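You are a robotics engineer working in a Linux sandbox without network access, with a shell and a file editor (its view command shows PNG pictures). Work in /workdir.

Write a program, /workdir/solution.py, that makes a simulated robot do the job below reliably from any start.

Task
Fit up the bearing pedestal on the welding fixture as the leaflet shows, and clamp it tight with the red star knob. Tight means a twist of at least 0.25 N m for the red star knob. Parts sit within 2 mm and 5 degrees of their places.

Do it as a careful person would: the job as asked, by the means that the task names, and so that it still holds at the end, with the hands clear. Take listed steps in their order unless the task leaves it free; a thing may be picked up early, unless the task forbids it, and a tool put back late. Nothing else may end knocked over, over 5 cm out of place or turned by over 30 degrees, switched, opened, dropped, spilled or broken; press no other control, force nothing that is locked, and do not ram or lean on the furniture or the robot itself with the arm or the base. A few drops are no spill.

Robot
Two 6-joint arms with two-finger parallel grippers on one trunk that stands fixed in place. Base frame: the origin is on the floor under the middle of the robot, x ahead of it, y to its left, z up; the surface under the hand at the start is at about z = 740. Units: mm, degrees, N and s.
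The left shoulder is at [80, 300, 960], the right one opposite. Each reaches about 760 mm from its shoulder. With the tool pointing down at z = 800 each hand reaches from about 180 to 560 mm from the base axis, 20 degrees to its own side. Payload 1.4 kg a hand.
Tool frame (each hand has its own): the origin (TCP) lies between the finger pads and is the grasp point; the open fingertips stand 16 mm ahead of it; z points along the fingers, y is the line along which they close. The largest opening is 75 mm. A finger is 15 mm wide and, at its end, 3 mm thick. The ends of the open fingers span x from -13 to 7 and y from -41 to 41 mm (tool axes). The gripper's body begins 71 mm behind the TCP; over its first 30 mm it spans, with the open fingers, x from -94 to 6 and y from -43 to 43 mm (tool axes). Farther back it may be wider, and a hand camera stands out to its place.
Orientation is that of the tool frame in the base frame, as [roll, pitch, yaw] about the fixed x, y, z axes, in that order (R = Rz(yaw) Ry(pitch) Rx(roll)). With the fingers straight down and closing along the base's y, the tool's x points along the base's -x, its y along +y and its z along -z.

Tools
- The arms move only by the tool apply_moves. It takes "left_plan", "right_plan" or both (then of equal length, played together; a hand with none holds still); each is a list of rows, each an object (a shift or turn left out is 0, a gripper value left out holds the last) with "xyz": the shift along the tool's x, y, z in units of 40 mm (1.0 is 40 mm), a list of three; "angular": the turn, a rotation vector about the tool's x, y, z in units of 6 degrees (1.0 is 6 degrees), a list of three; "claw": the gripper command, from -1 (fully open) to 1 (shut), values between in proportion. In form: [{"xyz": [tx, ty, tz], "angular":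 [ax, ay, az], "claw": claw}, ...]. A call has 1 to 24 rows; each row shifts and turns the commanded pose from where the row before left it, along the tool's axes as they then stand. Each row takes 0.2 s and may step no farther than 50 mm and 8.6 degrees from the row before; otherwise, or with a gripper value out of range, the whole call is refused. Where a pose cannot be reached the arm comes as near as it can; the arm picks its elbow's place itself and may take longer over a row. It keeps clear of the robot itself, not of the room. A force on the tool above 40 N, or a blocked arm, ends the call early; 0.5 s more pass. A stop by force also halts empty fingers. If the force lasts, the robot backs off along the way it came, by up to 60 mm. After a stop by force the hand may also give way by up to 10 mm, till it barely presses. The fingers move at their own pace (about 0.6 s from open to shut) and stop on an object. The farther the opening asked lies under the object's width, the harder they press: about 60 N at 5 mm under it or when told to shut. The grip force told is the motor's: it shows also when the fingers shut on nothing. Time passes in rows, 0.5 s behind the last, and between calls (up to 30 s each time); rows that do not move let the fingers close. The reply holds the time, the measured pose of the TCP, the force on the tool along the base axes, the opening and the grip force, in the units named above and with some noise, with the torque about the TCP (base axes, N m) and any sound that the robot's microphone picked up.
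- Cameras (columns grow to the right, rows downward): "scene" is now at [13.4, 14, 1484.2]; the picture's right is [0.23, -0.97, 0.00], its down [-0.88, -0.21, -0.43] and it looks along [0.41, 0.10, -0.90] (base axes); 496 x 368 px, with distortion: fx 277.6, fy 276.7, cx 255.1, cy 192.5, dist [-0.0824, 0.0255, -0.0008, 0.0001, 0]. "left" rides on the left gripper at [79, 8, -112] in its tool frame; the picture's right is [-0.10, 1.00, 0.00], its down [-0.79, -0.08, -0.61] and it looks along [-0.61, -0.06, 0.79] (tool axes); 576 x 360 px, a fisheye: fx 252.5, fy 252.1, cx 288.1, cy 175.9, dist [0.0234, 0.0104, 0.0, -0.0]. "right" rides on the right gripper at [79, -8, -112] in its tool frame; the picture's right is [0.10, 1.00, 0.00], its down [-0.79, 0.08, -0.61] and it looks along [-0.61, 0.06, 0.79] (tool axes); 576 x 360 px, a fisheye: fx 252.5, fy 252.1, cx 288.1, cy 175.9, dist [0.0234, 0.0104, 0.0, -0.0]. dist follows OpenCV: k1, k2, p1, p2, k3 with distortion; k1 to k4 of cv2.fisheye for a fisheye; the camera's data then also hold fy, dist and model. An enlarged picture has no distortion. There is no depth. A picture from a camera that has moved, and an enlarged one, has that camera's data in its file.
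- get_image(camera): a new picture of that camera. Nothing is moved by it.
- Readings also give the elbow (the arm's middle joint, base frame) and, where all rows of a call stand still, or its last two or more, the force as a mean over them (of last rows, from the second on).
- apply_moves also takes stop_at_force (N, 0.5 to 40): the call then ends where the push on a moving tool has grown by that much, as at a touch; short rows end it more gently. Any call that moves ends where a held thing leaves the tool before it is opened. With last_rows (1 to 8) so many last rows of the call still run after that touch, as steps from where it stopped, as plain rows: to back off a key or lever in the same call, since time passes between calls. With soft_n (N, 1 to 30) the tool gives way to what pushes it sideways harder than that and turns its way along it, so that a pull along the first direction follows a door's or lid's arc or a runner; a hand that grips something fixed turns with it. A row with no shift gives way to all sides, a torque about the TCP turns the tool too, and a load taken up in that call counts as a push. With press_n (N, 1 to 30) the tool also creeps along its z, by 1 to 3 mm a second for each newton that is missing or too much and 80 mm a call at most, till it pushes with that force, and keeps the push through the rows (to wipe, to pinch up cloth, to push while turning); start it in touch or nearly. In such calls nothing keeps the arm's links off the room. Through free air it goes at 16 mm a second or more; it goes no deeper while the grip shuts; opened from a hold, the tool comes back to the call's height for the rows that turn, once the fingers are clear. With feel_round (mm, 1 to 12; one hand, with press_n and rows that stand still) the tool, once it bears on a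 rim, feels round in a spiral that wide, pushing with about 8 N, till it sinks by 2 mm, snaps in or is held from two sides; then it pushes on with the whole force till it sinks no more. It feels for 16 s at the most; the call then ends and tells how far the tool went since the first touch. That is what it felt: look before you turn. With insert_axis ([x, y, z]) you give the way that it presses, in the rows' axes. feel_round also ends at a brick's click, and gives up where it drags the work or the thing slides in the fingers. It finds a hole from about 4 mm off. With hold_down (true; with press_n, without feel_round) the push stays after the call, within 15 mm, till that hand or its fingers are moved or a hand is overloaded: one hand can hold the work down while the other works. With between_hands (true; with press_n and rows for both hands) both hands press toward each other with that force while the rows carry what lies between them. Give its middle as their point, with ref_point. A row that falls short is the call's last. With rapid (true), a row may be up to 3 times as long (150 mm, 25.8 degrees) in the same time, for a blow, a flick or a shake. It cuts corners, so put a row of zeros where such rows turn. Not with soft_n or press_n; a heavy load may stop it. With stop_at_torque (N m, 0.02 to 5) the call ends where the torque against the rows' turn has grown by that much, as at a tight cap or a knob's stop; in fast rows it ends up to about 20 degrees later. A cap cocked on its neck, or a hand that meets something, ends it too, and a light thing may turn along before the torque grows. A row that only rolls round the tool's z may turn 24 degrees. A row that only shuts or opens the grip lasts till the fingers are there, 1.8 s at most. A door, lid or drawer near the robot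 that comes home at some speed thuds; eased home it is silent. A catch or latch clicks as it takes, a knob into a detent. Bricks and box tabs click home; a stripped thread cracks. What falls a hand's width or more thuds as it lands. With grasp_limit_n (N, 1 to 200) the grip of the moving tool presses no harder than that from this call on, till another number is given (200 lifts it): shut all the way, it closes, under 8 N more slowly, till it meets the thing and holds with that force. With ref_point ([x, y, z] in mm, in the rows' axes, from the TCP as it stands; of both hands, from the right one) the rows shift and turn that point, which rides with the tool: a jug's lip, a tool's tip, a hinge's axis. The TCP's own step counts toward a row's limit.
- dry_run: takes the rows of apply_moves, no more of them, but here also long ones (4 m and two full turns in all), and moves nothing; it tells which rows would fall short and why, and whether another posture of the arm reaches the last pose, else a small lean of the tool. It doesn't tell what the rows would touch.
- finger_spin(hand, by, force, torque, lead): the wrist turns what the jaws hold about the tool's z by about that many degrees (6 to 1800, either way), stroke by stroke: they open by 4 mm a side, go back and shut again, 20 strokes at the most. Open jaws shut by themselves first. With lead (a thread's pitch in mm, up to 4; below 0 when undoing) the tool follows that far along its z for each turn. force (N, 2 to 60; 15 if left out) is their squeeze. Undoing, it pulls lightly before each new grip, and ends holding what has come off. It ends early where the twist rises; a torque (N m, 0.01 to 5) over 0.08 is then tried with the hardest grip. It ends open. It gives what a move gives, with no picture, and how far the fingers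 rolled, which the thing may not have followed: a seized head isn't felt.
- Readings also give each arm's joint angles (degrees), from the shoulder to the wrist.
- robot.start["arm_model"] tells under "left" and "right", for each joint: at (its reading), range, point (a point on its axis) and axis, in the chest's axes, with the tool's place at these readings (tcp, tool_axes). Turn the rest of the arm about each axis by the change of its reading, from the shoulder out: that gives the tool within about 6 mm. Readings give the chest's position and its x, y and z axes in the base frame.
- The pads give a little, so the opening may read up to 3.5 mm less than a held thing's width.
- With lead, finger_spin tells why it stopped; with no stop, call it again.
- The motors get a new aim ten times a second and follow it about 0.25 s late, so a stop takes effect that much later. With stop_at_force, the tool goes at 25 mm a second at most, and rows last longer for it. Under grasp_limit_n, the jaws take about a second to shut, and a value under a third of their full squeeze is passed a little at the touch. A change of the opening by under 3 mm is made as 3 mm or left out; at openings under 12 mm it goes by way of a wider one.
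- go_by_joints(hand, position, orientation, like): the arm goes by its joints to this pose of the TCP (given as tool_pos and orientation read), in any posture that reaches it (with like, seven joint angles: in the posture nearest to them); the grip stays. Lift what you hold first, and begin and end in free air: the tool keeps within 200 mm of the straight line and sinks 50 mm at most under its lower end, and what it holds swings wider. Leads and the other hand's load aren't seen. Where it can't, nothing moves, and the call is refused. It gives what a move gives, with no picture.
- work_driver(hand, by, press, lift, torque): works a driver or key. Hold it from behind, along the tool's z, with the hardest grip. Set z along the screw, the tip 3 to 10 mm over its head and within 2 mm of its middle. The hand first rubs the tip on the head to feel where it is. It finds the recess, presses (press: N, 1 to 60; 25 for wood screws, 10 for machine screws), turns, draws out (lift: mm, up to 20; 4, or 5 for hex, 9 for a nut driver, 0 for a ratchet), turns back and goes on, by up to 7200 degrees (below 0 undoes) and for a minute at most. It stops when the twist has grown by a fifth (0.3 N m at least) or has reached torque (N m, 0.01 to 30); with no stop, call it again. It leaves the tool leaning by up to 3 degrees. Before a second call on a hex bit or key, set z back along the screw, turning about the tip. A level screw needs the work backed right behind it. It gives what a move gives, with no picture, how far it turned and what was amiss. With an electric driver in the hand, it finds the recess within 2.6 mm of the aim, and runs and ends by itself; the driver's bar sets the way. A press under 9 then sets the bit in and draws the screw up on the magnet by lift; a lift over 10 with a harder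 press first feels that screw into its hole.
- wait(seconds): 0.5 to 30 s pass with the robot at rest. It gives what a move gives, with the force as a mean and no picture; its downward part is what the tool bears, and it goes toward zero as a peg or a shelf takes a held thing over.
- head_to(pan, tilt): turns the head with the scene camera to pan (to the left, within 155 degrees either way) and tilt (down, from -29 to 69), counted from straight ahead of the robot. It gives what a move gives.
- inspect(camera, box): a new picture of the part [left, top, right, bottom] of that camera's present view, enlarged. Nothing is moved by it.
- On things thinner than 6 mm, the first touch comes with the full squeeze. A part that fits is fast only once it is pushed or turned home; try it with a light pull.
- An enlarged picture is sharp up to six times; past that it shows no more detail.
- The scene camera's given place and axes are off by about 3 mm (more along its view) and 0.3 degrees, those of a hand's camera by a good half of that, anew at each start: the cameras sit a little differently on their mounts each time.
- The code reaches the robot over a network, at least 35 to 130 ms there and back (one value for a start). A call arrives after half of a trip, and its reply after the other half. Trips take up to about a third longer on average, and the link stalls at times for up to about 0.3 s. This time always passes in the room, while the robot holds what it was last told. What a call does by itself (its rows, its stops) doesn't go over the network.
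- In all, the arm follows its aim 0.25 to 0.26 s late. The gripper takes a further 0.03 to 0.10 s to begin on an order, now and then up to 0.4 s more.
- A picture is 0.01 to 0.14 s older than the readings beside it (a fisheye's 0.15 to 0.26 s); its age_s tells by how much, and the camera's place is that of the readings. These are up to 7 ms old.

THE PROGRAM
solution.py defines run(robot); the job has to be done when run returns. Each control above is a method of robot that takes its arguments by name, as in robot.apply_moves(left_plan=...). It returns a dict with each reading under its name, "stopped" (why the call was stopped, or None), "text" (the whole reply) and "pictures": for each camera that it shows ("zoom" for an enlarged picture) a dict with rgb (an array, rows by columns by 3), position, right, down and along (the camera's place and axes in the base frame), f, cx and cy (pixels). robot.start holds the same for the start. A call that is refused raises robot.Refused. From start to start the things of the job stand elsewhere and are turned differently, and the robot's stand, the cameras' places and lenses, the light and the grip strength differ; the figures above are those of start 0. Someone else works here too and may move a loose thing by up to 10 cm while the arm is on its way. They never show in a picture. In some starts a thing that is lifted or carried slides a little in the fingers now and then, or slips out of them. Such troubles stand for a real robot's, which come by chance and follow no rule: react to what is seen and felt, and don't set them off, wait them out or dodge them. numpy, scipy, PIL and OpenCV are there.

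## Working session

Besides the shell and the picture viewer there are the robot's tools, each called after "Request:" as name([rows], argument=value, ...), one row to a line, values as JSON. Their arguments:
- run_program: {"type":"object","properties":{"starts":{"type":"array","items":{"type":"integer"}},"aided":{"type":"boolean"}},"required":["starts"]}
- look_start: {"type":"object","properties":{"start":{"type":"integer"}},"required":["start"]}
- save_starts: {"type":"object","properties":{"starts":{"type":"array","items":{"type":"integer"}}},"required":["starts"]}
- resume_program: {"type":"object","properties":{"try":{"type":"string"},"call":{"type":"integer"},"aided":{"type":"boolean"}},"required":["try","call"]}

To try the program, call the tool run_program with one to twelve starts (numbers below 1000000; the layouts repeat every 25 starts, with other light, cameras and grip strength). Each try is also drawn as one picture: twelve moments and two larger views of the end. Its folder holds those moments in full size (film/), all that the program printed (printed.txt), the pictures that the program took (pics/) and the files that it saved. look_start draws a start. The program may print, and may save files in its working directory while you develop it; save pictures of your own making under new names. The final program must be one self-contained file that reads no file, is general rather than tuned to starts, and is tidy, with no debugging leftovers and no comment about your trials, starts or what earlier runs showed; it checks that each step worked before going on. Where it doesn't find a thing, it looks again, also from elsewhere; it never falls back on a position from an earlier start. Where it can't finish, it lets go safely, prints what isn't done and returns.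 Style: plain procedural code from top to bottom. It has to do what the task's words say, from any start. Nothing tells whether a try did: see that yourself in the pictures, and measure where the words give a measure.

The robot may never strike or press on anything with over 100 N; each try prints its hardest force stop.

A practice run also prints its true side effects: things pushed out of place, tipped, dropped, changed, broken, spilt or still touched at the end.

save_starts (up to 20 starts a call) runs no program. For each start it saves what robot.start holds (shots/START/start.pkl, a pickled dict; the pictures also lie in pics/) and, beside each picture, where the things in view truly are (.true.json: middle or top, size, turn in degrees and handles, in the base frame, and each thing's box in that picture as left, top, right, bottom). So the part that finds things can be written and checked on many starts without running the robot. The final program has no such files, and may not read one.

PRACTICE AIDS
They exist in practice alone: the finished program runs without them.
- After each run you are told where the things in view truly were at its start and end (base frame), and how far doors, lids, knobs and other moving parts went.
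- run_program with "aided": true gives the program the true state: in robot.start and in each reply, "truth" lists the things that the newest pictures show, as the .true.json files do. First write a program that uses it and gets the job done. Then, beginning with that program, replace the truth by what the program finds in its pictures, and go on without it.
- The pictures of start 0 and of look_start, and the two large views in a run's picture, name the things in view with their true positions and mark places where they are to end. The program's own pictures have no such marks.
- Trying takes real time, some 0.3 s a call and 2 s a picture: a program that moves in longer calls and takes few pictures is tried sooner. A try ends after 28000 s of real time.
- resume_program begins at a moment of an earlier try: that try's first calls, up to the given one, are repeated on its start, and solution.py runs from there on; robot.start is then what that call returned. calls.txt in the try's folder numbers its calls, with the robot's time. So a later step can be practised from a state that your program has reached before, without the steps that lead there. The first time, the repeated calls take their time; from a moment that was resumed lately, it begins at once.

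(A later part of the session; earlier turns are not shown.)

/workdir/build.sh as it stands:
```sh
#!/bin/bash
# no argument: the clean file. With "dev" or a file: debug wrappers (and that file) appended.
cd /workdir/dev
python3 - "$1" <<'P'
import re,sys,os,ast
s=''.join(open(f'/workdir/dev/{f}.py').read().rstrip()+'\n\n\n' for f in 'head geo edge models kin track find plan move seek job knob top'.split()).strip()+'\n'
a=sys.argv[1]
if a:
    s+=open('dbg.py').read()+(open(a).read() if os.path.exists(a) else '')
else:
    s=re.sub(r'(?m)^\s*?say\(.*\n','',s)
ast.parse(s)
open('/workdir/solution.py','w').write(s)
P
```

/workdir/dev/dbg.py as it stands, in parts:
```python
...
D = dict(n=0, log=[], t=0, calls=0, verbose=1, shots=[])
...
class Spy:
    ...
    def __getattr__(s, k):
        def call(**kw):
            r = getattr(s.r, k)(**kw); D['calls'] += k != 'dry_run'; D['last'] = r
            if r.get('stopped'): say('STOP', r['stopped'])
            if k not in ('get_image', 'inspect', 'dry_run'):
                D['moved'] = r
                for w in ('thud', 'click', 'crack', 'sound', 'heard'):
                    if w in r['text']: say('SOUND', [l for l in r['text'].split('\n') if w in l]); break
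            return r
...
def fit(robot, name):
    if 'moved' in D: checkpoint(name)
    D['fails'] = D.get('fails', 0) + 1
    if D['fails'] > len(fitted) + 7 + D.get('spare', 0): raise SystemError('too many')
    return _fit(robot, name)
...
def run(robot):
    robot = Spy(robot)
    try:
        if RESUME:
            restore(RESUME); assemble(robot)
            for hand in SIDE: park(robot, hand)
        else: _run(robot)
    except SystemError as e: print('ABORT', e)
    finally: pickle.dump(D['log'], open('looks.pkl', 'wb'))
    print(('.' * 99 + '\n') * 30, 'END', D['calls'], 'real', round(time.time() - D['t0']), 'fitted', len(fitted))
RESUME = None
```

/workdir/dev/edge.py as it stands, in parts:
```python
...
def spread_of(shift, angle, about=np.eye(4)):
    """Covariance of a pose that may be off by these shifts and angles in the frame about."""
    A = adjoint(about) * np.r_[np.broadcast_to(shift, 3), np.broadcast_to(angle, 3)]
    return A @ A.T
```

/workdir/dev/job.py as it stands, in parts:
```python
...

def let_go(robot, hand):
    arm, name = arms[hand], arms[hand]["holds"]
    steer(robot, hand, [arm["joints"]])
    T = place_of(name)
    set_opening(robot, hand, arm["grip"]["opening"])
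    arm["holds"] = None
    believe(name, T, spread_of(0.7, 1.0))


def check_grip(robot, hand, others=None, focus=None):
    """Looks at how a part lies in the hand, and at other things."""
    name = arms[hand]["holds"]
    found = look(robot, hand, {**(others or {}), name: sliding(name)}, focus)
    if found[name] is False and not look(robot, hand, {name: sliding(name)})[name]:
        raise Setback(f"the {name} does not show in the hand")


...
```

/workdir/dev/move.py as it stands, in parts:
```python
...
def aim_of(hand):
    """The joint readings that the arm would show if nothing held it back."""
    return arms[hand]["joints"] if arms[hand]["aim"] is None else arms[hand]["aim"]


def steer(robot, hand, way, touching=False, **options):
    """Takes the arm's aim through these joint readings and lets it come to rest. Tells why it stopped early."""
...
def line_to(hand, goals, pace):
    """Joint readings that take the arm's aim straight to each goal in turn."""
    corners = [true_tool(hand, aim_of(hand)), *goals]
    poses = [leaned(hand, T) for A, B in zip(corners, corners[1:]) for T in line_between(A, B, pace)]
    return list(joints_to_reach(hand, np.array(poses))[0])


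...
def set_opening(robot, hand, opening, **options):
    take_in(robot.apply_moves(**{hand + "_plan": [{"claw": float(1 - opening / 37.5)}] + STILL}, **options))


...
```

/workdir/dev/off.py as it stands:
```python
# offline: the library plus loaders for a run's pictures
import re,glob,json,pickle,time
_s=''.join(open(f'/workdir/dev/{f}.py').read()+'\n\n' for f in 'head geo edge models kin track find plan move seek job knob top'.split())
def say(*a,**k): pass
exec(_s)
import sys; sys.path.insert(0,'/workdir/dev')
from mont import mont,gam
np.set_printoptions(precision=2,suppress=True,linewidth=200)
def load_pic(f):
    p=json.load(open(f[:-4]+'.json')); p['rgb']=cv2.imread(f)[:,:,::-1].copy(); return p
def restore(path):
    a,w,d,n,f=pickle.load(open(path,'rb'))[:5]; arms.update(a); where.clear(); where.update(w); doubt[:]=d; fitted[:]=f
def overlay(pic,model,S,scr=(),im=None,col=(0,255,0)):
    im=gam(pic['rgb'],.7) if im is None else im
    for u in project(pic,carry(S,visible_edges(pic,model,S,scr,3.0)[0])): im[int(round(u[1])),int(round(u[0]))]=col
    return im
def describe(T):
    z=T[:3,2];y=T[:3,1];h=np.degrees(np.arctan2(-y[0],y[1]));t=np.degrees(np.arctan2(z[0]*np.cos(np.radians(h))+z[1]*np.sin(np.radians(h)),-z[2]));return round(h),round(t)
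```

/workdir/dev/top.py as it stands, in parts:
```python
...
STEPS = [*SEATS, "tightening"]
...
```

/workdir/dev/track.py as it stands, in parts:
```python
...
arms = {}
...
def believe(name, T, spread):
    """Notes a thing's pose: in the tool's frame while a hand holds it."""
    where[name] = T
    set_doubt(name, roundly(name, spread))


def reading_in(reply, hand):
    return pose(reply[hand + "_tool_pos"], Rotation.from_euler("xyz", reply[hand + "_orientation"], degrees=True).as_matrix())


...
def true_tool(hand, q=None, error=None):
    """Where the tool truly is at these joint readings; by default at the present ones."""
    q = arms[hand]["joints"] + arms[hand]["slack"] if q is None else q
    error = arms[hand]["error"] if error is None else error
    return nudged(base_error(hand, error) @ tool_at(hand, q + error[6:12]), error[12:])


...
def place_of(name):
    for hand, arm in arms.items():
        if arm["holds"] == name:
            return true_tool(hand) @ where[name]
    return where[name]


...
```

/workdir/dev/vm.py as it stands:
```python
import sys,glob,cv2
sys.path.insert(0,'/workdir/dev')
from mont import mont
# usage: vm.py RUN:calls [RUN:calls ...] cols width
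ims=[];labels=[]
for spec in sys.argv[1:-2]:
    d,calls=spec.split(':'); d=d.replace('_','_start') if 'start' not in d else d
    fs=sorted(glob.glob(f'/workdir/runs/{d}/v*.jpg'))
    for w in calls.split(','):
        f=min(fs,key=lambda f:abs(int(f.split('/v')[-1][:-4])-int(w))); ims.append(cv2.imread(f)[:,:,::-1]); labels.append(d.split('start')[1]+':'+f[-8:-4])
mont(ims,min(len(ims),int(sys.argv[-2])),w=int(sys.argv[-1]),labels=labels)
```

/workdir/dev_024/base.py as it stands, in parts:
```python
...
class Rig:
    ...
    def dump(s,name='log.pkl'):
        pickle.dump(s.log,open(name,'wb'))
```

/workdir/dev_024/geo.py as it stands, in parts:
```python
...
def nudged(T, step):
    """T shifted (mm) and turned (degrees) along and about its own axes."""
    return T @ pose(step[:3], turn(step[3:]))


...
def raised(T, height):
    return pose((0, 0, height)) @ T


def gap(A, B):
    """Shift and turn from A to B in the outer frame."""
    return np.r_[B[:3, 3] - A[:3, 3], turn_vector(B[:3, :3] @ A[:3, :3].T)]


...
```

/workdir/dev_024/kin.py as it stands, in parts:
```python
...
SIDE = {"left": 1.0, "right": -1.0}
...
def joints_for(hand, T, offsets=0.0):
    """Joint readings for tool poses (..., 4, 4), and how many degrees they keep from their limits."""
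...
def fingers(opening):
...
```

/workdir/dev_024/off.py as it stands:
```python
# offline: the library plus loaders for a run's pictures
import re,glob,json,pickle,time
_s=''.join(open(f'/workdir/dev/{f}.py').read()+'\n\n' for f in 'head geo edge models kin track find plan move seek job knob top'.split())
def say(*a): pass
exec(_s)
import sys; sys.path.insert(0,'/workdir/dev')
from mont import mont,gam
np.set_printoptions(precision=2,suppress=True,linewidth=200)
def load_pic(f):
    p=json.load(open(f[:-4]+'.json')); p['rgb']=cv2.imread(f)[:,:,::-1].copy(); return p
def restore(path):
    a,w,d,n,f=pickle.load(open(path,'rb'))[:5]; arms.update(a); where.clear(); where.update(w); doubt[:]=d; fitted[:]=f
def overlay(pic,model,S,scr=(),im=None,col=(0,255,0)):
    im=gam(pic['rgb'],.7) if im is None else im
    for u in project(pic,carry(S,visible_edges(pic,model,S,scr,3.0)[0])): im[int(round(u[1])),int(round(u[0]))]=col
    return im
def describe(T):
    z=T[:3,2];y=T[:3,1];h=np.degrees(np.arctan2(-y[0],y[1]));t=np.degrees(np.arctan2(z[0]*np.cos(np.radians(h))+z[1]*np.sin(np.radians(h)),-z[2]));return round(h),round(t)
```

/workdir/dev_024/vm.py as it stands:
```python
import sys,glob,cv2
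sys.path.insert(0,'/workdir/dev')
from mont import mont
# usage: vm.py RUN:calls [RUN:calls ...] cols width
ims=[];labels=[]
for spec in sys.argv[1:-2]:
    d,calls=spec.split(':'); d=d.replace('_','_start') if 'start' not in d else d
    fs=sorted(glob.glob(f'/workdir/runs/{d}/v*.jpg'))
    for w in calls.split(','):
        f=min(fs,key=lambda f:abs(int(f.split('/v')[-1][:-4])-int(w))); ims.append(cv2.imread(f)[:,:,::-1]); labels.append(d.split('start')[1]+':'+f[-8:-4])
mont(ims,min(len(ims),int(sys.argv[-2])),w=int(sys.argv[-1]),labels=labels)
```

View /workdir/runs/025_start13/film.png

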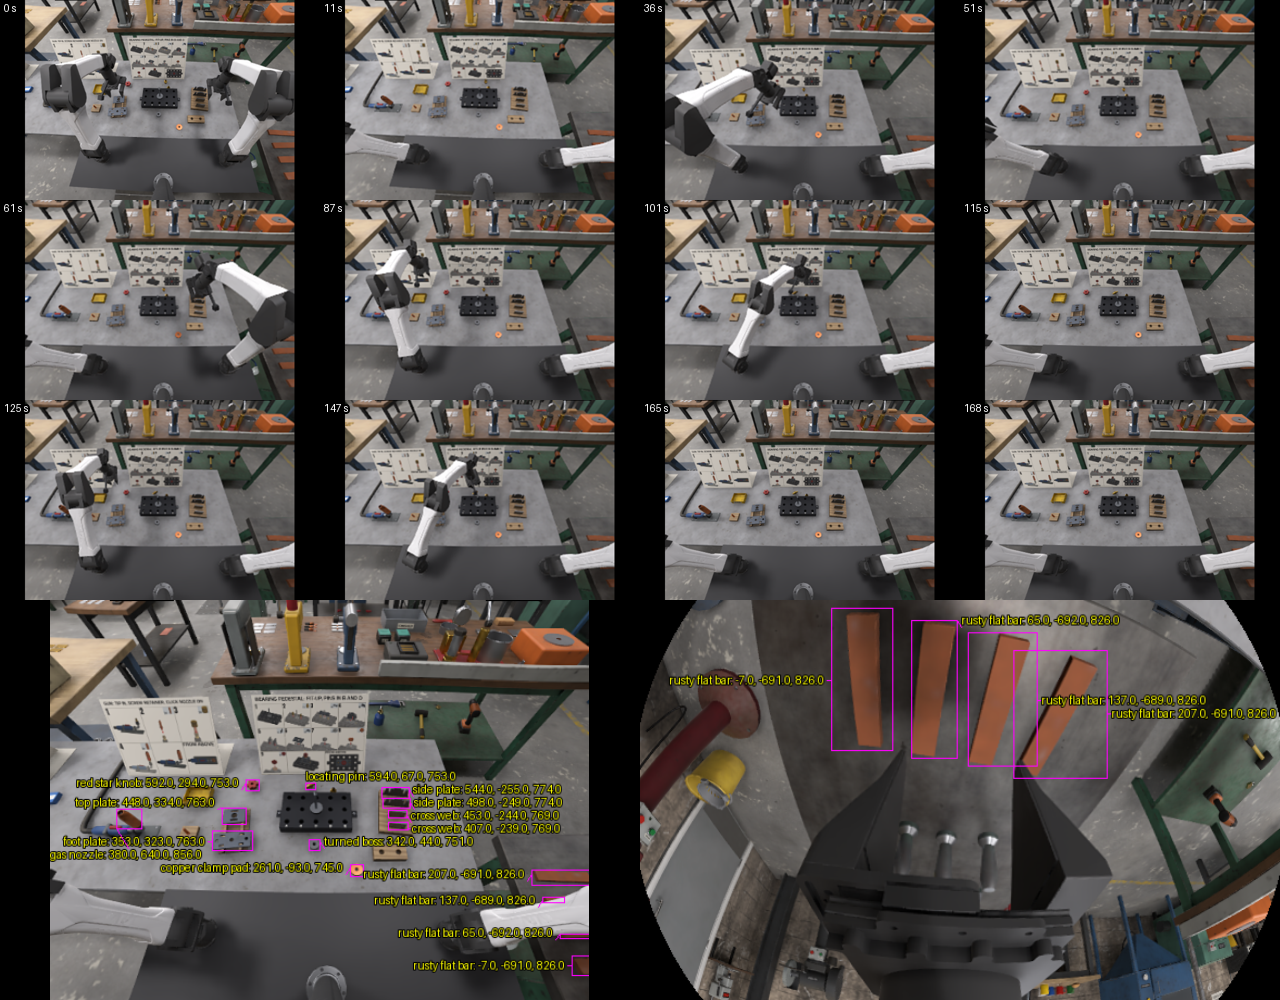

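```bash
cd /workdir; cat dev/mont.py; python3 dev/vm.py 025_13:39,74,81 025_10:368,374,379 3 480
```

```text
import sys,pickle,cv2,numpy as np
def mont(ims,cols=3,w=None,out='/tmp/a.png',labels=None):
    w=w or max(i.shape[1] for i in ims)
    ims=[cv2.resize(i,(w,int(round(i.shape[0]*w/i.shape[1]))),interpolation=cv2.INTER_AREA if w<i.shape[1] else cv2.INTER_CUBIC) for i in ims]
    h=max(i.shape[0] for i in ims)
    rows=-(-len(ims)//cols)
    M=np.zeros((rows*h,cols*w,3),np.uint8)
    for k,i in enumerate(ims):
        i=i.copy()
        cv2.putText(i,str(labels[k] if labels else k),(3,14),0,.45,(255,255,0),1)
        M[k//cols*h:k//cols*h+i.shape[0],k%cols*w:k%cols*w+w]=i
    cv2.imwrite(out,M[:,:,::-1])
def gam(i,g=.6): return (255*(i/255.)**g).astype(np.uint8)
if __name__=='__main__':
    L=pickle.load(open(sys.argv[1],'rb'))
    idx=[int(a) for a in sys.argv[2].split(',')]
    mont([gam(L[i]['pic']['rgb'],.75) for i in idx],int(sys.argv[3]) if len(sys.argv)>3 else 3,out=sys.argv[4] if len(sys.argv)>4 else '/tmp/a.png',labels=idx)
```

View /tmp/a.png

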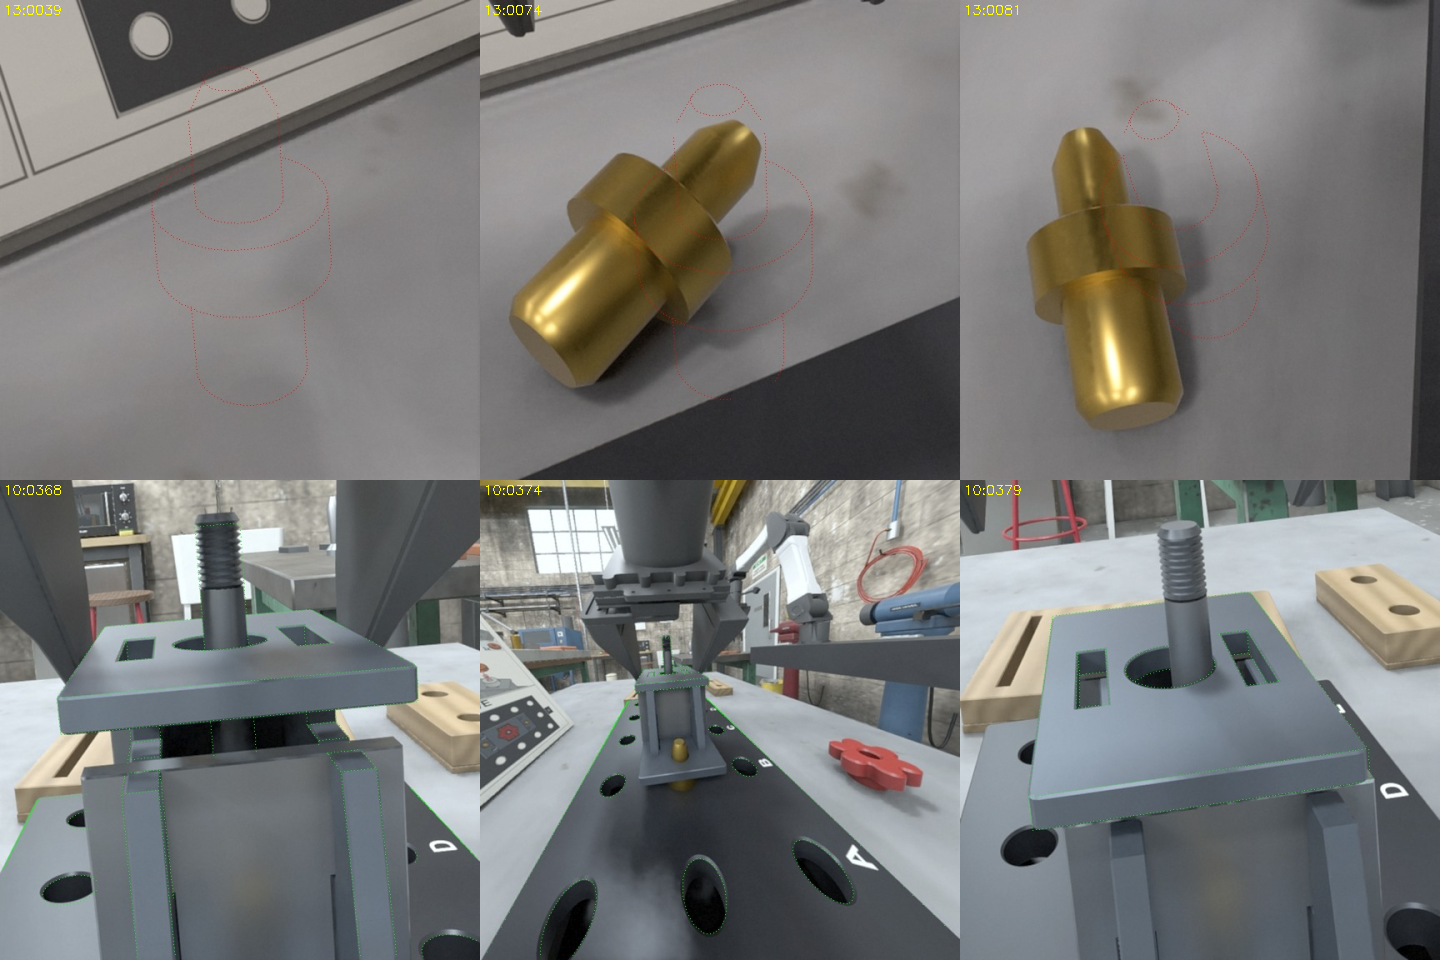

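```bash
cd /workdir; for s in 15 29; do grep -v '^\.\.\.' runs/025_start$s/printed.txt | awk '/CHECKPOINT foot plate/{f++} f==1' | cut -c1-180; done; sed -n 134,147p runs/025_start15/calls.txt; sed -n 126,137p runs/025_start29/calls.txt; sed -n 372,381p runs/025_start10/calls.txt; ls runs/025_start10/pics | tail -42 | head -30
```

```text
[124] CHECKPOINT foot plate t 218 real 242
[124] PLAN foot plate left (58, 50) (-90, 50) 3.8 -7 72 True [472.07 255.57 760.  ]
[133]   see left foot plate 0.84 [-1.    0.16 -0.15  0.19  0.55  0.09] 
[136]   see left foot plate 0.91 [-0.07  0.42  0.17  0.02  0.16 -0.03] 
[137]     down 21.3 stuck 0 miss [-2.19 -0.57 -0.12] lead [-0.18 -0.83 -0.2 ] F [0.09 0.19 2.73]
[138]     down 17.0 done miss [-0.49 -0.88 -0.07] lead [-1.71 -1.22 -1.91] F [-2.57  1.88  2.23]
[139]     down 11.0 stuck 0 miss [0.34 0.82 0.16] lead [-2.2  -2.11 -2.13] F [-1.12  1.68  2.29]
[140]     down 5.9 stuck 0 miss [-0.8   1.27  0.13] lead [-1.96 -1.54 -2.39] F [-0.74  0.44  2.33]
[141]     down -0.6 done miss [0.01 0.94 0.13] lead [-2.52 -0.65 -3.09] F [-1.02  0.38  2.41]
[142] gripped foot plate 57.8 [ 0.31  0.78  1.35 -0.2   0.13  0.28]
[145]   see left foot plate 0.9 [-0.56  0.25  0.22  0.1   0.15 -0.11] 
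[146] STOP stopped in row 9 (left hand): the held thing left the tool; the commanded pose is now the measured one
[146] SOUND ['heard: thud']
Trying again: the left hand met something.
The foot plate has slipped out of the fingers.
[114] CHECKPOINT foot plate t 192 real 216
[114] PLAN foot plate left (-72, 30) (-90, 30) 3.5 -7 72 True [421.44 224.71 760.  ]
[123]   see left foot plate 0.81 [-0.01 -2.83 -1.92  0.17  0.38 -0.05] 
[126]   see left foot plate 0.82 [ 0.66 -0.52  0.54  0.   -0.15 -0.1 ] UP
[127]     down 22.1 stuck 0 miss [-0.47  0.39  0.23] lead [-0.19  0.02 -0.4 ] F [-0.36  0.55  2.37]
[128]     down 16.7 done miss [0.2  0.43 0.23] lead [-0.52  0.3  -1.02] F [-0.34 -0.05  2.61]
[129]     down 10.5 stuck 0 miss [1.66 0.45 0.26] lead [-0.32  0.72 -0.9 ] F [-3.65 -0.43  1.81]
[130]     down 4.7 stuck 0 miss [-0.27  0.29  0.2 ] lead [ 0.84  1.04 -0.97] F [-4.03  0.01  1.69]
[131]     down -0.8 done miss [-0.08 -0.22  0.14] lead [ 0.65  1.24 -1.12] F [-1.05  0.39  2.39]
[132] gripped foot plate 57.8 [-0.12 -0.22  1.16 -0.02  0.16  0.14]
[135]   see left foot plate 0.82 [-0.78  0.48 -0.31  0.05  0.05  0.3 ] 
[136] STOP stopped in row 6 (left hand): the held thing left the tool; the commanded pose is now the measured one
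Trying again: the left hand met something.
The foot plate has slipped out of the fingers.
134 242.1 s apply_moves
135 242.1 s get_image
136 242.2 s inspect
137 244.4 s apply_moves
138 245.8 s apply_moves
139 247.3 s apply_moves
140 248.9 s apply_moves
141 250.4 s apply_moves
142 251.8 s apply_moves
143 254.9 s apply_moves
144 255.0 s get_image
145 255.1 s inspect
146 259.1 s apply_moves
147 264.2 s apply_moves
126 215.7 s inspect
127 217.9 s apply_moves
128 219.5 s apply_moves
129 221.0 s apply_moves
130 222.6 s apply_moves
131 224.1 s apply_moves
132 225.5 s apply_moves
133 228.6 s apply_moves
134 228.7 s get_image
135 228.7 s inspect
136 232.0 s apply_moves
137 237.1 s apply_moves
372 609.3 s apply_moves
373 609.4 s get_image
374 609.6 s inspect
375 611.0 s apply_moves
376 612.4 s apply_moves
377 615.8 s apply_moves
378 615.9 s get_image
379 616.0 s inspect
380 617.7 s apply_moves
381 620.9 s apply_moves
373_zoom.json
373_zoom.png
382_left.json
382_left.png
383_zoom.json
383_zoom.png
385_left.json
385_left.png
386_zoom.json
386_zoom.png
395_left.json
395_left.png
396_zoom.json
396_zoom.png
400_left.json
400_left.png
401_zoom.json
401_zoom.png
403_left.json
403_left.png
404_zoom.json
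404_zoom.png
411_left.json
411_left.png
412_zoom.json
412_zoom.png
418_left.json
418_left.png
419_zoom.json
419_zoom.png
```

```bash
cd /workdir; cp -r dev dev_025; python3 - <<'P'
s=open('dev/dbg.py').read()
s=s.replace("""            if r.get('stopped'): say""","""            if k not in ('get_image', 'inspect'): D.setdefault('trace', []).append((D['calls'], k, kw, {a: b for a, b in r.items() if a not in ('pictures', 'truth')}))
            if r.get('stopped'): say""")
s=s.replace("finally: pickle.dump(D['log'], open('looks.pkl', 'wb'))","finally: pickle.dump(D['log'], open('looks.pkl', 'wb')); pickle.dump(D.get('trace'), open('trace.pkl', 'wb'))")
open('dev/dbg.py','w').write(s)
P
cat > /tmp/exp.py <<'P'
RESUME='/workdir/runs/025_start10/cp_331.pkl'
STEPS[:]=STEPS[:9]
D['spare']=-11
P
./build.sh /tmp/exp.py
```

```text
(no output)
```

Request:
resume_program(try="025_start10", call=331)

```text
start 10: the program ran to its end; ended at 711 s after 100 calls; force stops 0; side effects: none; picture: runs/026_start10/film.png
truly, at the start (base frame, mm): locating pin middle [432.0, -111.0, 762.0], turned 70.0 degrees; locating pin middle [649.0, -158.0, 762.0], turned 107.0 degrees; foot plate middle [426.0, 220.0, 763.0], turned -98.0 degrees; top plate middle [521.0, 206.0, 763.0], turned -98.0 degrees; side plate middle [547.0, -296.0, 774.0], turned -96.0 degrees; cross web middle [456.0, -286.0, 769.0], turned -96.0 degrees; side plate middle [593.0, -301.0, 774.0], turned -96.0 degrees; cross web middle [502.0, -291.0, 769.0], turned -96.0 degrees; turned boss middle [297.0, 204.0, 751.0], turned -172.0 degrees; copper clamp pad middle [313.0, 83.0, 745.0], turned -99.0 degrees; red star knob middle [351.0, -15.0, 753.0], turned 123.0 degrees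; pin holder middle [365.0, -305.0, 751.0], turned -90.0 degrees; new tip middle [430.0, 390.0, 767.0], turned -90.0 degrees; tip holder middle [430.0, 390.0, 747.0], turned -90.0 degrees; plate rest middle [473.0, 213.0, 750.0], turned -98.0 degrees; plate holder middle [525.0, -294.0, 749.0], turned -96.0 degrees
truly, at the end (base frame, mm): locating pin middle [520.0, -10.0, 781.0], turned -12.0 degrees; foot plate middle [520.0, -60.0, 789.0], turned -90.0 degrees; top plate middle [521.0, -60.0, 843.0], turned -90.0 degrees; side plate middle [502.0, -60.0, 816.0], turned -90.0 degrees; side plate middle [538.0, -60.0, 816.0], turned -90.0 degrees; cross web middle [521.0, -33.0, 816.0], turned 0.0 degrees; turned boss middle [521.0, -60.0, 851.0], turned 158.0 degrees; copper clamp pad middle [313.0, 83.0, 745.0], turned -99.0 degrees; red star knob middle [351.0, -15.0, 753.0], turned 123.0 degrees; rusty flat bar middle [115.0, -792.0, 826.0], turned -88.0 degrees; rusty flat bar middle [43.0, -791.0, 826.0], turned -86.0 degrees; rusty flat bar middle [187.0, -789.0, 826.0], turned -88.0 degrees; rusty flat bar middle [257.0, -791.0, 826.0], turned -93.0 degrees; gas nozzle middle [430.0, 540.0, 856.0], turned -90.0 degrees; dull steel handle middle [177.0, -1052.0, 870.0], turned -73.0 degrees
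........................................................................
...................................................................................................
...................................................................................................
...................................................................................................
...................................................................................................
...................................................................................................
...................................................................................................
...................................................................................................
...................................................................................................
...................................................................................................
...................................................................................................
...................................................................................................
...................................................................................................
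...................................................................................................
...................................................................................................
...................................................................................................
...................................................................................................
...................................................................................................
...................................................................................................
...................................................................................................
...................................................................................................
...................................................................................................
...................................................................................................
...................................................................................................
...................................................................................................
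 END 431 real 729 fitted 9
```

```bash
cd /workdir; grep -v '^\.\.\.' runs/026_start10/printed.txt | awk '/CHECKPOINT boss/{f=1} !f' | grep -v ' see ' | cut -c1-180; cat > /tmp/tr.py <<'P'
exec(open('/workdir/dev/off.py').read())
tr=pickle.load(open(f'/workdir/runs/{sys.argv[1]}/trace.pkl','rb'))
a,b=int(sys.argv[2]),int(sys.argv[3])
cmd={};last={}
for n,k,kw,r in tr:
    for h in SIDE:
        M=reading_in(r,h)
        if h+'_plan' in kw and h in cmd:
            c0=cmd[h].copy()
            for row in kw[h+'_plan']:
                cmd[h]=nudged(cmd[h],np.r_[np.array(row.get('xyz',[0,0,0]))*40,np.array(row.get('angular',[0,0,0]))*6])
            if a<=n<=b: print(n,h,len(kw[h+'_plan']),'asked',gap(c0,cmd[h])[:3],'went',gap(last[h],M)[:3],'lag',gap(M,cmd[h]),'F',np.array(r.get(h+'_mean force',r[h+'_ft_force'])), 'room',round(float(joints_for(h,M)[1]),1))
            if len(kw[h+'_plan'])>12 or r['stopped']: cmd[h]=M
        cmd.setdefault(h,M);last[h]=M
    if len(sys.argv)>4 and n==int(sys.argv[4]): print(r['text'])
P
python3 /tmp/tr.py 026_start10 340 380 365
```

```text
[331] PLAN top plate left (-99, 45) (-90, 45) 3.2 -7 72 True [528.   202.85 760.  ]
[343]     down 23.4 stuck 0 miss [-1.25  0.6   0.18] lead [-0.23 -0.21 -0.61] F [-0.47  0.26  2.37]
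[344]     down 17.5 done miss [-0.55 -0.22  0.26] lead [-1.1   0.21 -0.99] F [0.94 1.08 1.49]
[345]     down 10.9 stuck 0 miss [ 0.45  0.28 -0.07] lead [-1.7  -0.   -0.81] F [-7.4  -0.43  1.6 ]
[346]     down 6.0 stuck 0 miss [-0.24  0.23 -0.07] lead [-1.39  0.19 -0.52] F [-1.    0.81  2.34]
[347]     down -1.9 done miss [ 0.3   0.14 -0.07] lead [-1.56  0.35 -1.41] F [-1.99  0.06  2.1 ]
[352] gripped top plate 57.8 [ 2.19 -0.89  1.9  -0.48 -0.22  0.07]
[360]   over top plate 42.8 [ -1.23  -0.87 -19.84   0.53   0.21  -0.36]
[361]     down 57.3 stuck 0 miss [-1.69  1.39 -0.34] lead [-0.81 -1.02 -0.68] F [-10.26   5.56  -3.38]
[362]     down 43.8 done miss [ 1.83 -0.73 -0.39] lead [-1.99 -0.05 -1.18] F [10.77 -4.7  -0.93]
[364]   over top plate 42.8 [ 1.84 -0.95 -0.41 -0.85 -1.02 -0.33]
[365]     down 36.6 stuck 0 miss [ 1.33 -1.3  -0.34] lead [-0.17 -0.84  6.42] F [ 5.72 -2.9  -2.81]
[366]     down 28.8 stuck 0 miss [-1.42  0.34 -0.29] lead [ 0.77 -1.75  6.89] F [ 8.1  -4.02 -1.43]
[367]     down 15.8 stuck 0 miss [-0.35 -0.48 -0.2 ] lead [-0.23 -1.52  5.14] F [ 9.57 -4.87 -2.72]
[368]     down 10.6 done miss [-0.6  -0.45 -0.17] lead [-0.47 -1.85  7.  ] F [ 9.85 -5.21 -1.89]
[370]   over top plate 5.5 [ 0.56  0.06 -3.84 -0.41  0.1  -0.13]
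[371]     down 6.6 stuck 0 miss [0.59 1.37 0.18] lead [-1.1  -2.34  5.96] F [ 3.86 -1.97 -0.5 ]
[372]     down 2.8 stuck 0 miss [-0.17  1.17  0.19] lead [-0.69 -1.38  3.36] F [ 0.   -0.94  0.59]
[373]     down -0.2 done miss [0.35 0.77 0.24] lead [-0.81 -0.56  1.63] F [ 1.2  -0.74  0.19]
[380] SEATED? top plate [2.09 0.73 0.1 ] [1.86 0.93 0.73]
340 left 6 asked [ -1.83   2.18 -18.3 ] went [ -1.5   0.6 -16.7] lag [ 1.49  3.67 -4.92  0.72  0.05  0.82] F [-1.01  0.05  2.42] room 17.2
343 left 5 asked [-0.34  0.65 -5.99] went [ 0.9 -0.2 -5.8] lag [ 0.25  4.52 -5.11  1.38  0.54  0.99] F [-0.47  0.26  2.37] room 17.3
344 left 5 asked [-0.85  0.39 -5.95] went [-0.8  0.2 -5.9] lag [ 0.21  4.71 -5.16  1.2   0.92  1.22] F [0.94 1.08 1.49] room 17.4
345 left 5 asked [-0.56 -0.24 -6.01] went [-0.8 -0.7 -6.4] lag [ 0.45  5.17 -4.77  1.35  0.74  1.14] F [-7.4  -0.43  1.6 ] room 18.0
346 left 5 asked [ 0.31  0.21 -6.08] went [ 0.6  0.1 -5.1] lag [ 0.16  5.29 -5.75  1.4   0.69  1.14] F [-1.    0.81  2.34] room 17.9
347 left 5 asked [-0.18  0.17 -6.33] went [-0.6 -0.1 -7.9] lag [ 0.58  5.56 -4.18  1.42  0.53  1.09] F [-1.99  0.06  2.1 ] room 18.0
348 left 4 asked [0.3  0.14 2.12] went [0.  0.  0.5] lag [ 0.88  5.7  -2.56  1.5   0.24  1.09] F [-3.15  0.15  0.07] room 17.9
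349 left 3 asked [0.36 0.15 1.83] went [-1.   0.9 -0.8] lag [2.23 4.95 0.07 1.08 0.03 1.06] F [ 8.05  1.9  -2.67] room 18.0
350 left 4 asked [ 1.68 -0.66  3.08] went [3.4 0.2 2.9] lag [0.51 4.09 0.25 0.76 0.26 1.1 ] F [-1.32  0.31 -2.12] room 17.9
351 left 4 asked [-1.82 -0.86  0.02] went [-3.5  0.2 -1.6] lag [2.2  3.03 1.87 0.33 0.04 1.07] F [ 7.93  1.18 -2.76] room 18.0
352 left 3 asked [0. 0. 0.] went [-0.2 -0.1  0.1] lag [2.4  3.13 1.77 0.34 0.11 1.1 ] F [ 6.65  1.08 -0.57] room 18.0
353 left 13 asked [ 0.22  1.02 44.49] went [ 1.1  1.7 42.6] lag [1.52 2.45 3.66 0.42 0.22 0.98] F [ 0.92  0.02 -5.  ] room 17.9
356 left 11 asked [  0.39   0.01 107.45] went [  0.3   0.4 107.3] lag [ 0.09 -0.39  0.15 -0.16 -0.23 -0.12] F [-0.51 -0.26 -4.76] room 2.6
357 left 14 asked [  -2.42 -269.2     6.53] went [  -5.8 -266.4    8.3] lag [ 3.47 -3.2  -1.62 -0.46 -0.46  0.36] F [ 7.98 -3.46 -0.13] room 9.9
358 left 5 asked [  4.38  -2.89 -16.26] went [  4.7  -3.8 -11.6] lag [-0.32  0.91 -4.66  0.25 -0.04 -0.12] F [1.32 0.08 0.38] room 12.4
361 left 5 asked [-1.17 -1.04 -5.98] went [ 0.4 -2.3 -5.3] lag [-1.89  2.17 -5.35  0.47  0.37 -0.39] F [-10.26   5.56  -3.38] room 12.4
362 left 5 asked [-1.19  0.95 -5.96] went [ -3.2   1.8 -12.7] lag [ 0.12  1.32  1.4  -0.07 -0.58 -0.59] F [10.77 -4.7  -0.93] room 14.7
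365 left 5 asked [ 1.57 -0.79 -6.01] went [ 1.2  1.5 -6.6] lag [ 0.49 -0.97  1.99 -0.73 -1.19 -1.05] F [ 5.72 -2.9  -2.81] room 17.9
t: 596.9
left_tool_pos: [516.6, -57.6, 890.4]
left_orientation: [-177.8, 46.5, 92.5]
left_ft_force: [2.6, -1.6, -3.9]
left_mean force: [5.72, -2.9, -2.81]
left_torque: [-0.04, 0.12, 0.05]
left_opening: 57.8
left_gripper_force: 60.2
left_joint angles: [30.2, 58.3, 0.0, 44.7, 49.5, 50.9, -48.3]
left_elbow: [271.0, 177.0, 1099.2]
right_tool_pos: [88.2, -637.0, 1004.5]
right_orientation: [-178.8, 10.6, 97.5]
right_ft_force: [0.4, -0.1, -0.2]
right_mean force: [0.17, -0.85, 0.02]
right_torque: [0.02, -0.01, 0.05]
right_opening: 70.4
right_gripper_force: 0.0
right_joint angles: [-84.6, 14.7, 0.0, 81.4, 73.3, 90.8, -2.0]
right_elbow: [68.0, -387.0, 1215.2]
left joints allow a turn about the tool's z of: [70.0, -40.0]
chest position: [-0.0, -0.1, 960.0]
chest axes: [[1.0, 0.0, 0.0], [0.0, 1.0, 0.0], [0.0, 0.0, 1.0]]
head pan, tilt: [-0.1, 58.0]
366 left 7 asked [  0.85  -0.83 -10.3 ] went [ 2.4 -1.6 -8.9] lag [-1.07 -0.2   0.58 -0.7  -0.84 -1.16] F [ 8.1  -4.02 -1.43] room 19.9
367 left 6 asked [-1.03  0.25 -9.71] went [ -1.3   0.3 -12.2] lag [-0.8  -0.25  3.07 -0.85 -0.69 -1.18] F [ 9.57 -4.87 -2.72] room 23.1
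368 left 6 asked [-0.25 -0.31 -7.61] went [-0.2 -0.3 -6.3] lag [-0.86 -0.26  1.77 -1.01 -0.48 -1.22] F [ 9.85 -5.21 -1.89] room 24.4
371 left 5 asked [ 0.55  0.09 -6.01] went [ 1.1  0.3 -2.8] lag [-1.41 -0.47 -1.44 -0.91 -0.32 -1.24] F [ 3.86 -1.97 -0.5 ] room 25.1
372 left 5 asked [ 0.35  0.9  -5.49] went [ 0.8  0.3 -4. ] lag [-1.86  0.13 -2.93 -0.76 -0.2  -1.15] F [ 0.   -0.94  0.59] room 25.5
373 left 4 asked [-0.16  0.77 -2.94] went [-0.5  0.3 -2.5] lag [-1.51  0.61 -3.37 -0.66 -0.02 -1.03] F [ 1.2  -0.74  0.19] room 26.3
376 left 3 asked [ 1.24  0.57 -1.29] went [ 1.1 -1.2  0.2] lag [-1.38  2.38 -4.86  0.35  0.1  -0.17] F [-11.09   5.43  -2.02] room 25.8
377 left 3 asked [0. 0. 0.] went [ 0.2 -1.  -2.1] lag [-1.58  3.38 -2.76  0.45  0.3  -0.29] F [ 5.19 -2.57 -0.33] room 26.5
378 left 14 asked [ 0.47  0.13 45.12] went [ 3.7 -0.7 47.6] lag [-4.81  4.21 -5.24  0.89  1.12 -0.36] F [-6.61  2.98 -2.09] room 17.7
```

```bash
cd /workdir; sed -i "s/if len(kw\[h+'_plan'\])>12 or r\['stopped'\]: cmd\[h\]=M/if r['stopped']: cmd[h]=M/" /tmp/tr.py; python3 /tmp/tr.py 026_start10 331 431 | cut -c1-150 | awk '{$1=$1};1' | sed 's/went.*lag/lag/' | cut -c1-120; python3 - <<'P'
import pickle,re,collections
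tr=pickle.load(open('/workdir/runs/026_start10/trace.pkl','rb'))
c=collections.Counter()
for n,k,kw,r in tr:
    for l in r['text'].split('\n'):
        if not re.match(r'(left|right)_|chest|head|t:',l): c[re.sub(r'[-\d.]+','#',l)]+=1
print(c)
P
```

```text
333 right 12 asked [-208.03 -27.13 26.21] lag [ 0.57 -3.13 -1.79 -0.21 0.06 0.25] F [ 1.08 -5.73 2.26] room 14.6
334 left 3 asked [0. 0. 0.] lag [ 0. -0.3 -0.3 -0.1 0. -0. ] F [-0.24 -3.07 -2.3 ] room 15.8
335 left 22 asked [ 393.42 -225.27 -63.21] lag [ 1.52 -3.47 -1.41 -0.95 -0.48 -1.04] F [-6.4 -4.9 -1.8] room 6.6
336 left 12 asked [ 47.43 -209.91 -22.63] lag [ 0.94 -3.88 0.16 -0.97 -0.08 -0.62] F [-5.47 -0.06 -0.48] room 3.5
337 left 12 asked [ 0.82 -6.3 -96.12] lag [ 0.47 -4.27 -0.76 -0.96 -0.27 -0.54] F [-1.73 -0.03 2.19] room 17.7
340 left 6 asked [ -1.64 1.9 -18.35] lag [ 0.33 -2.97 -2.41 -0.23 -0.43 -0.21] F [-1.01 0.05 2.42] room 17.2
343 left 5 asked [-0.27 0.56 -6. ] lag [-0.85 -2.21 -2.61 0.43 0.06 -0.05] F [-0.47 0.26 2.37] room 17.3
344 left 5 asked [-0.79 0.3 -5.96] lag [-0.84 -2.11 -2.67 0.26 0.44 0.18] F [0.94 1.08 1.49] room 17.4
345 left 5 asked [-0.51 -0.33 -6.01] lag [-0.55 -1.73 -2.28 0.4 0.25 0.1 ] F [-7.4 -0.43 1.6 ] room 18.0
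346 left 5 asked [ 0.37 0.11 -6.08] lag [-0.78 -1.73 -3.26 0.45 0.2 0.1 ] F [-1. 0.81 2.34] room 17.9
347 left 5 asked [-0.12 0.07 -6.34] lag [-0.31 -1.56 -1.7 0.48 0.04 0.05] F [-1.99 0.06 2.1 ] room 18.0
348 left 4 asked [0.28 0.17 2.12] lag [-0.02 -1.39 -0.08 0.55 -0.24 0.06] F [-3.15 0.15 0.07] room 17.9
349 left 3 asked [0.34 0.18 1.83] lag [ 1.32 -2.11 2.55 0.13 -0.45 0.03] F [ 8.05 1.9 -2.67] room 18.0
350 left 4 asked [ 1.64 -0.64 3.11] lag [-0.44 -2.95 2.76 -0.19 -0.22 0.07] F [-1.32 0.31 -2.12] room 17.9
351 left 4 asked [-1.83 -0.82 0.02] lag [ 1.23 -3.98 4.38 -0.62 -0.44 0.04] F [ 7.93 1.18 -2.76] room 18.0
352 left 3 asked [0. 0. 0.] lag [ 1.43 -3.88 4.28 -0.61 -0.37 0.06] F [ 6.65 1.08 -0.57] room 18.0
353 left 13 asked [-0.13 1.75 44.46] lag [ 0.2 -3.82 6.14 -0.53 -0.26 -0.05] F [ 0.92 0.02 -5. ] room 17.9
356 left 11 asked [ -0.09 1. 107.45] lag [-0.19 -3.23 6.29 -0.69 -0.49 -0.17] F [-0.51 -0.26 -4.76] room 2.6
357 left 14 asked [ -2.72 -269.13 8.99] lag [ 2.89 -5.96 6.98 -0.99 -0.72 0.31] F [ 7.98 -3.46 -0.13] room 9.9
358 left 5 asked [ 4.6 -3.14 -16.15] lag [ 2.79 -5.3 2.43 -0.73 -0.76 0.18] F [1.32 0.08 0.38] room 12.4
361 left 5 asked [-1.09 -1.15 -5.98] lag [ 1.3 -4.15 1.75 -0.51 -0.35 -0.08] F [-10.26 5.56 -3.38] room 12.4
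362 left 5 asked [-1.12 0.84 -5.99] lag [ 3.38 -5.11 8.46 -1.05 -1.3 -0.28] F [10.77 -4.7 -0.93] room 14.7
365 left 5 asked [ 1.65 -0.88 -5.98] lag [ 3.83 -7.49 9.08 -1.7 -1.92 -0.73] F [ 5.72 -2.9 -2.81] room 17.9
366 left 7 asked [ 0.98 -1. -10.28] lag [ 2.41 -6.89 7.71 -1.68 -1.57 -0.85] F [ 8.1 -4.02 -1.43] room 19.9
367 left 6 asked [-0.91 0.07 -9.73] lag [ 2.79 -7.12 10.18 -1.82 -1.42 -0.87] F [ 9.57 -4.87 -2.72] room 23.1
368 left 6 asked [-0.16 -0.44 -7.6 ] lag [ 2.84 -7.26 8.88 -1.98 -1.22 -0.92] F [ 9.85 -5.21 -1.89] room 24.4
371 left 5 asked [ 0.62 -0.01 -6. ] lag [ 2.36 -7.57 5.68 -1.88 -1.05 -0.93] F [ 3.86 -1.97 -0.5 ] room 25.1
372 left 5 asked [ 0.42 0.81 -5.5 ] lag [ 1.98 -7.06 4.18 -1.74 -0.93 -0.84] F [ 0. -0.94 0.59] room 25.5
373 left 4 asked [-0.13 0.72 -2.95] lag [ 2.35 -6.63 3.73 -1.64 -0.75 -0.72] F [ 1.2 -0.74 0.19] room 26.3
376 left 3 asked [ 1.25 0.56 -1.29] lag [ 2.5 -4.88 2.24 -0.63 -0.62 0.14] F [-11.09 5.43 -2.02] room 25.8
377 left 3 asked [0. 0. 0.] lag [ 2.3 -3.88 4.34 -0.53 -0.42 0.01] F [ 5.19 -2.57 -0.33] room 26.5
378 left 14 asked [-0.1 0.9 45.11] lag [-1.5 -2.27 1.86 -0.09 0.4 -0.05] F [-6.61 2.98 -2.09] room 17.7
381 left 22 asked [-53.52 586.85 58.47] lag [-1.92 -2.23 0.62 -0.27 0.63 0.93] F [ 2.3 0.8 -1.4] room 27.0
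382 left 19 asked [-388.29 121.64 43.52] lag [-0.31 -3.58 -1.86 -0.27 0.26 0.74] F [0.49 4.3 1.03] room 15.0
383 right 3 asked [0. 0. 0.] lag [ 1.17 -3.93 -2.59 -0.09 -0.02 0.47] F [-0.11 0.22 -0.43] room 14.6
384 right 22 asked [442.61 353.9 -56.95] lag [-0.82 1.47 -6.34 -0.55 -0.63 0.39] F [-8.6 -0.6 -2.9] room 23.6
385 right 24 asked [-240.69 486.33 -61.65] lag [-8.61 -0.6 -9.69 -0.2 -0.37 0.32] F [ 0.1 -0.73 2.08] room 15.3
386 right 11 asked [ -3.08 3.3 -77.83] lag [ -7.69 -2.1 -10.42 -0.26 -0.43 0.21] F [ 0.27 -0.32 2.36] room 28.8
389 right 6 asked [ 0.06 -1.1 -17.73] lag [ -8.03 -2.8 -10.05 -0.2 -0.4 0.24] F [ 0.11 -0.66 2.28] room 31.1
392 right 5 asked [-1.01 -0.37 -6.01] lag [-7.94 -2.27 -9.46 -0.09 -0.49 0.2 ] F [-0.46 -1.45 2.22] room 32.2
393 right 4 asked [-0.15 0.56 -4.33] lag [-8.19 -2.3 -9.69 -0.14 -0.48 0.21] F [ 0.11 -1.11 2.54] room 32.4
394 right 5 asked [-0.31 0.28 -6. ] lag [-7.91 -2.02 -7.99 0.08 -0.53 0.26] F [-2.44 -6.24 1.73] room 32.6
395 right 7 asked [ 0.12 0.45 -10.03] lag [-8.18 -2.47 -9.72 -0.03 -0.53 0.23] F [-0.05 -0.07 2.36] room 33.0
396 right 3 asked [0. 0. 0.] lag [-8.38 -2.07 -7.92 -0.17 -0.36 0.38] F [-0.15 -0.87 2.02] room 33.8
397 right 12 asked [ 1.51 -2.41 42.46] lag [-8.47 -1.58 -2.36 -0.32 -0.27 0.4 ] F [ 2.03 4.62 -3.56] room 32.3
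400 right 14 asked [ -0.91 -1.99 131.42] lag [-7.29 0.93 -1.24 1.1 -0.93 0.52] F [ 1.49 2.37 -2.84] room -0.6
401 right 18 asked [ 225.66 -257.66 -6. ] lag [-2.43 3.07 -0.64 0.28 -1.38 1.2 ] F [8.48 4.52 0.71] room 31.0
402 right 4 asked [ 2.57 0.36 -8. ] lag [-2.55 2.03 -5.03 -0.37 -1.07 1.05] F [-4.21 -2.07 -0.85] room 31.5
405 right 5 asked [ 0.26 -0.56 -5.93] lag [-2.89 1.67 -5.56 -0.75 -1.11 0.88] F [-5.1 -2.29 -1.08] room 31.4
406 right 5 asked [-0.23 -0.07 -5.92] lag [-2.22 2.3 -4.28 -0.35 -1.01 0.84] F [2.56 1.12 0.94] room 33.3
407 right 4 asked [-0.15 1.3 -4.1 ] lag [-3.17 2.3 -5.47 -0.32 -0.82 0.76] F [ 0.12 -0.44 1.58] room 33.7
408 right 3 asked [-0.85 0.41 -1.44] lag [-3.62 2.51 -5.11 -0.15 -0.84 0.74] F [-1.93 -1.32 0.57] room 33.8
411 right 5 asked [-0.61 0.31 -6.01] lag [-3.33 1.92 -4.62 -0.01 -0.76 0.46] F [ 0.1 -0.66 1.04] room 35.4
412 right 5 asked [ 0.25 -0.31 -6.15] lag [-3.08 2.41 -5.17 0.08 -0.86 0.51] F [1.65 0.63 0.69] room 36.4
413 right 6 asked [ 0.54 -0.18 -9.8 ] lag [-3.04 2.22 -5.58 0.18 -0.85 0.43] F [-0.28 -0.36 1.26] room 38.0
414 right 6 asked [ 0.27 -0.29 -9.84] lag [-3.27 2.74 -5.62 0.4 -1.01 0.46] F [-0.45 -0.28 1.3 ] room 39.3
415 right 4 asked [ 0.14 -0.27 -4.98] lag [-3.13 3.07 -3.31 0.35 -0.75 0.49] F [5.22 2.47 2.82] room 41.4
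418 right 5 asked [ 1.06 -0.62 -5.96] lag [-2.87 2.85 -7.97 0.3 -0.66 0.6 ] F [-9.66 -4.66 4.21] room 40.9
419 right 4 asked [ 0.1 -0.15 -4.81] lag [ -2.57 2.6 -11.68 0.15 -0.68 0.61] F [-1.29 -0.82 13.09] room 41.1
420 right 17 asked [ 0.12 -0.31 0.05] lag [-2.36 1.49 -7.13 0.17 -0.82 0.68] F [-1.35 -0.77 6.33] room 41.3
423 right 3 asked [0.99 0.16 2.12] lag [-0.97 0.95 -5.61 -0.23 -1.11 0.89] F [-9.81 -5.45 2. ] room 41.0
424 right 3 asked [0. 0. 0.] lag [-0.67 0.65 -6.41 -0.31 -1.16 0.85] F [-0.85 -0.43 0.05] room 40.9
425 right 14 asked [-0.6 -1.1 44.84] lag [-6.36 -1.55 -0.96 -0.67 -0.32 0.79] F [ 0.1 0.39 -3.15] room 33.3
428 right 4 asked [-0.32 0.41 11.51] lag [-6.69 -1.14 -0.35 -0.7 -0.18 0.79] F [-0.57 -0.31 -2.97] room 31.1
429 right 22 asked [-193.24 -543.69 70.66] lag [-2.72 -0.13 -1.1 -0.07 0.1 0.31] F [ 3.1 -3.1 0.1] room 20.8
430 right 12 asked [-235.93 -35.77 21.9 ] lag [ 0.04 -3.01 -1.2 -0.26 -0.08 0.16] F [ 0.8 -5.49 2.02] room 14.1
431 right 4 asked [-1.12 3.51 -5.67] lag [ 1.23 -6. -0.87 -1.03 -0.07 0.19] F [ 0.67 -5.69 2.43] room 14.5
Counter({"right joints allow a turn about the tool's z of: [#, #]": 35, "left joints allow a turn about the tool's z of: [#, #]": 33})
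```

```bash
cd /workdir; python3 - <<'P'
s=open('dev/job.py').read()
old=s[s.index("def let_go"):s.index("def check_grip")]
new='''def let_go(robot, hand):
    """Eases a firm push, and opens the fingers."""
    arm, name = arms[hand], arms[hand]["holds"]
    if arm["force"][2] > 8:
        eased_off = raised(true_tool(hand, aim_of(hand)), min(arm["force"][2] / 2 - 2.5, 5))
        steer(robot, hand, line_to(hand, [eased_off], 3))
    T = place_of(name)
    set_opening(robot, hand, arm["grip"]["opening"])
    arm.update(holds=None, aim=None)
    believe(name, T, spread_of(1.0, 1.0))


'''
s=s.replace(old,new)
open('dev/job.py','w').write(s)
s=open('dev/dbg.py').read()
s=s.replace("if D['fails'] > len(fitted) + 7 + D.get('spare', 0)","if D['fails'] > len(fitted) + 4 + D.get('spare', 0)")
s=s.replace("print(('.' * 99 + '\\n') * 30,","print('.' * 3000,")
open('dev/dbg.py','w').write(s)
P
./build.sh dev
```

```text
(no output)
```

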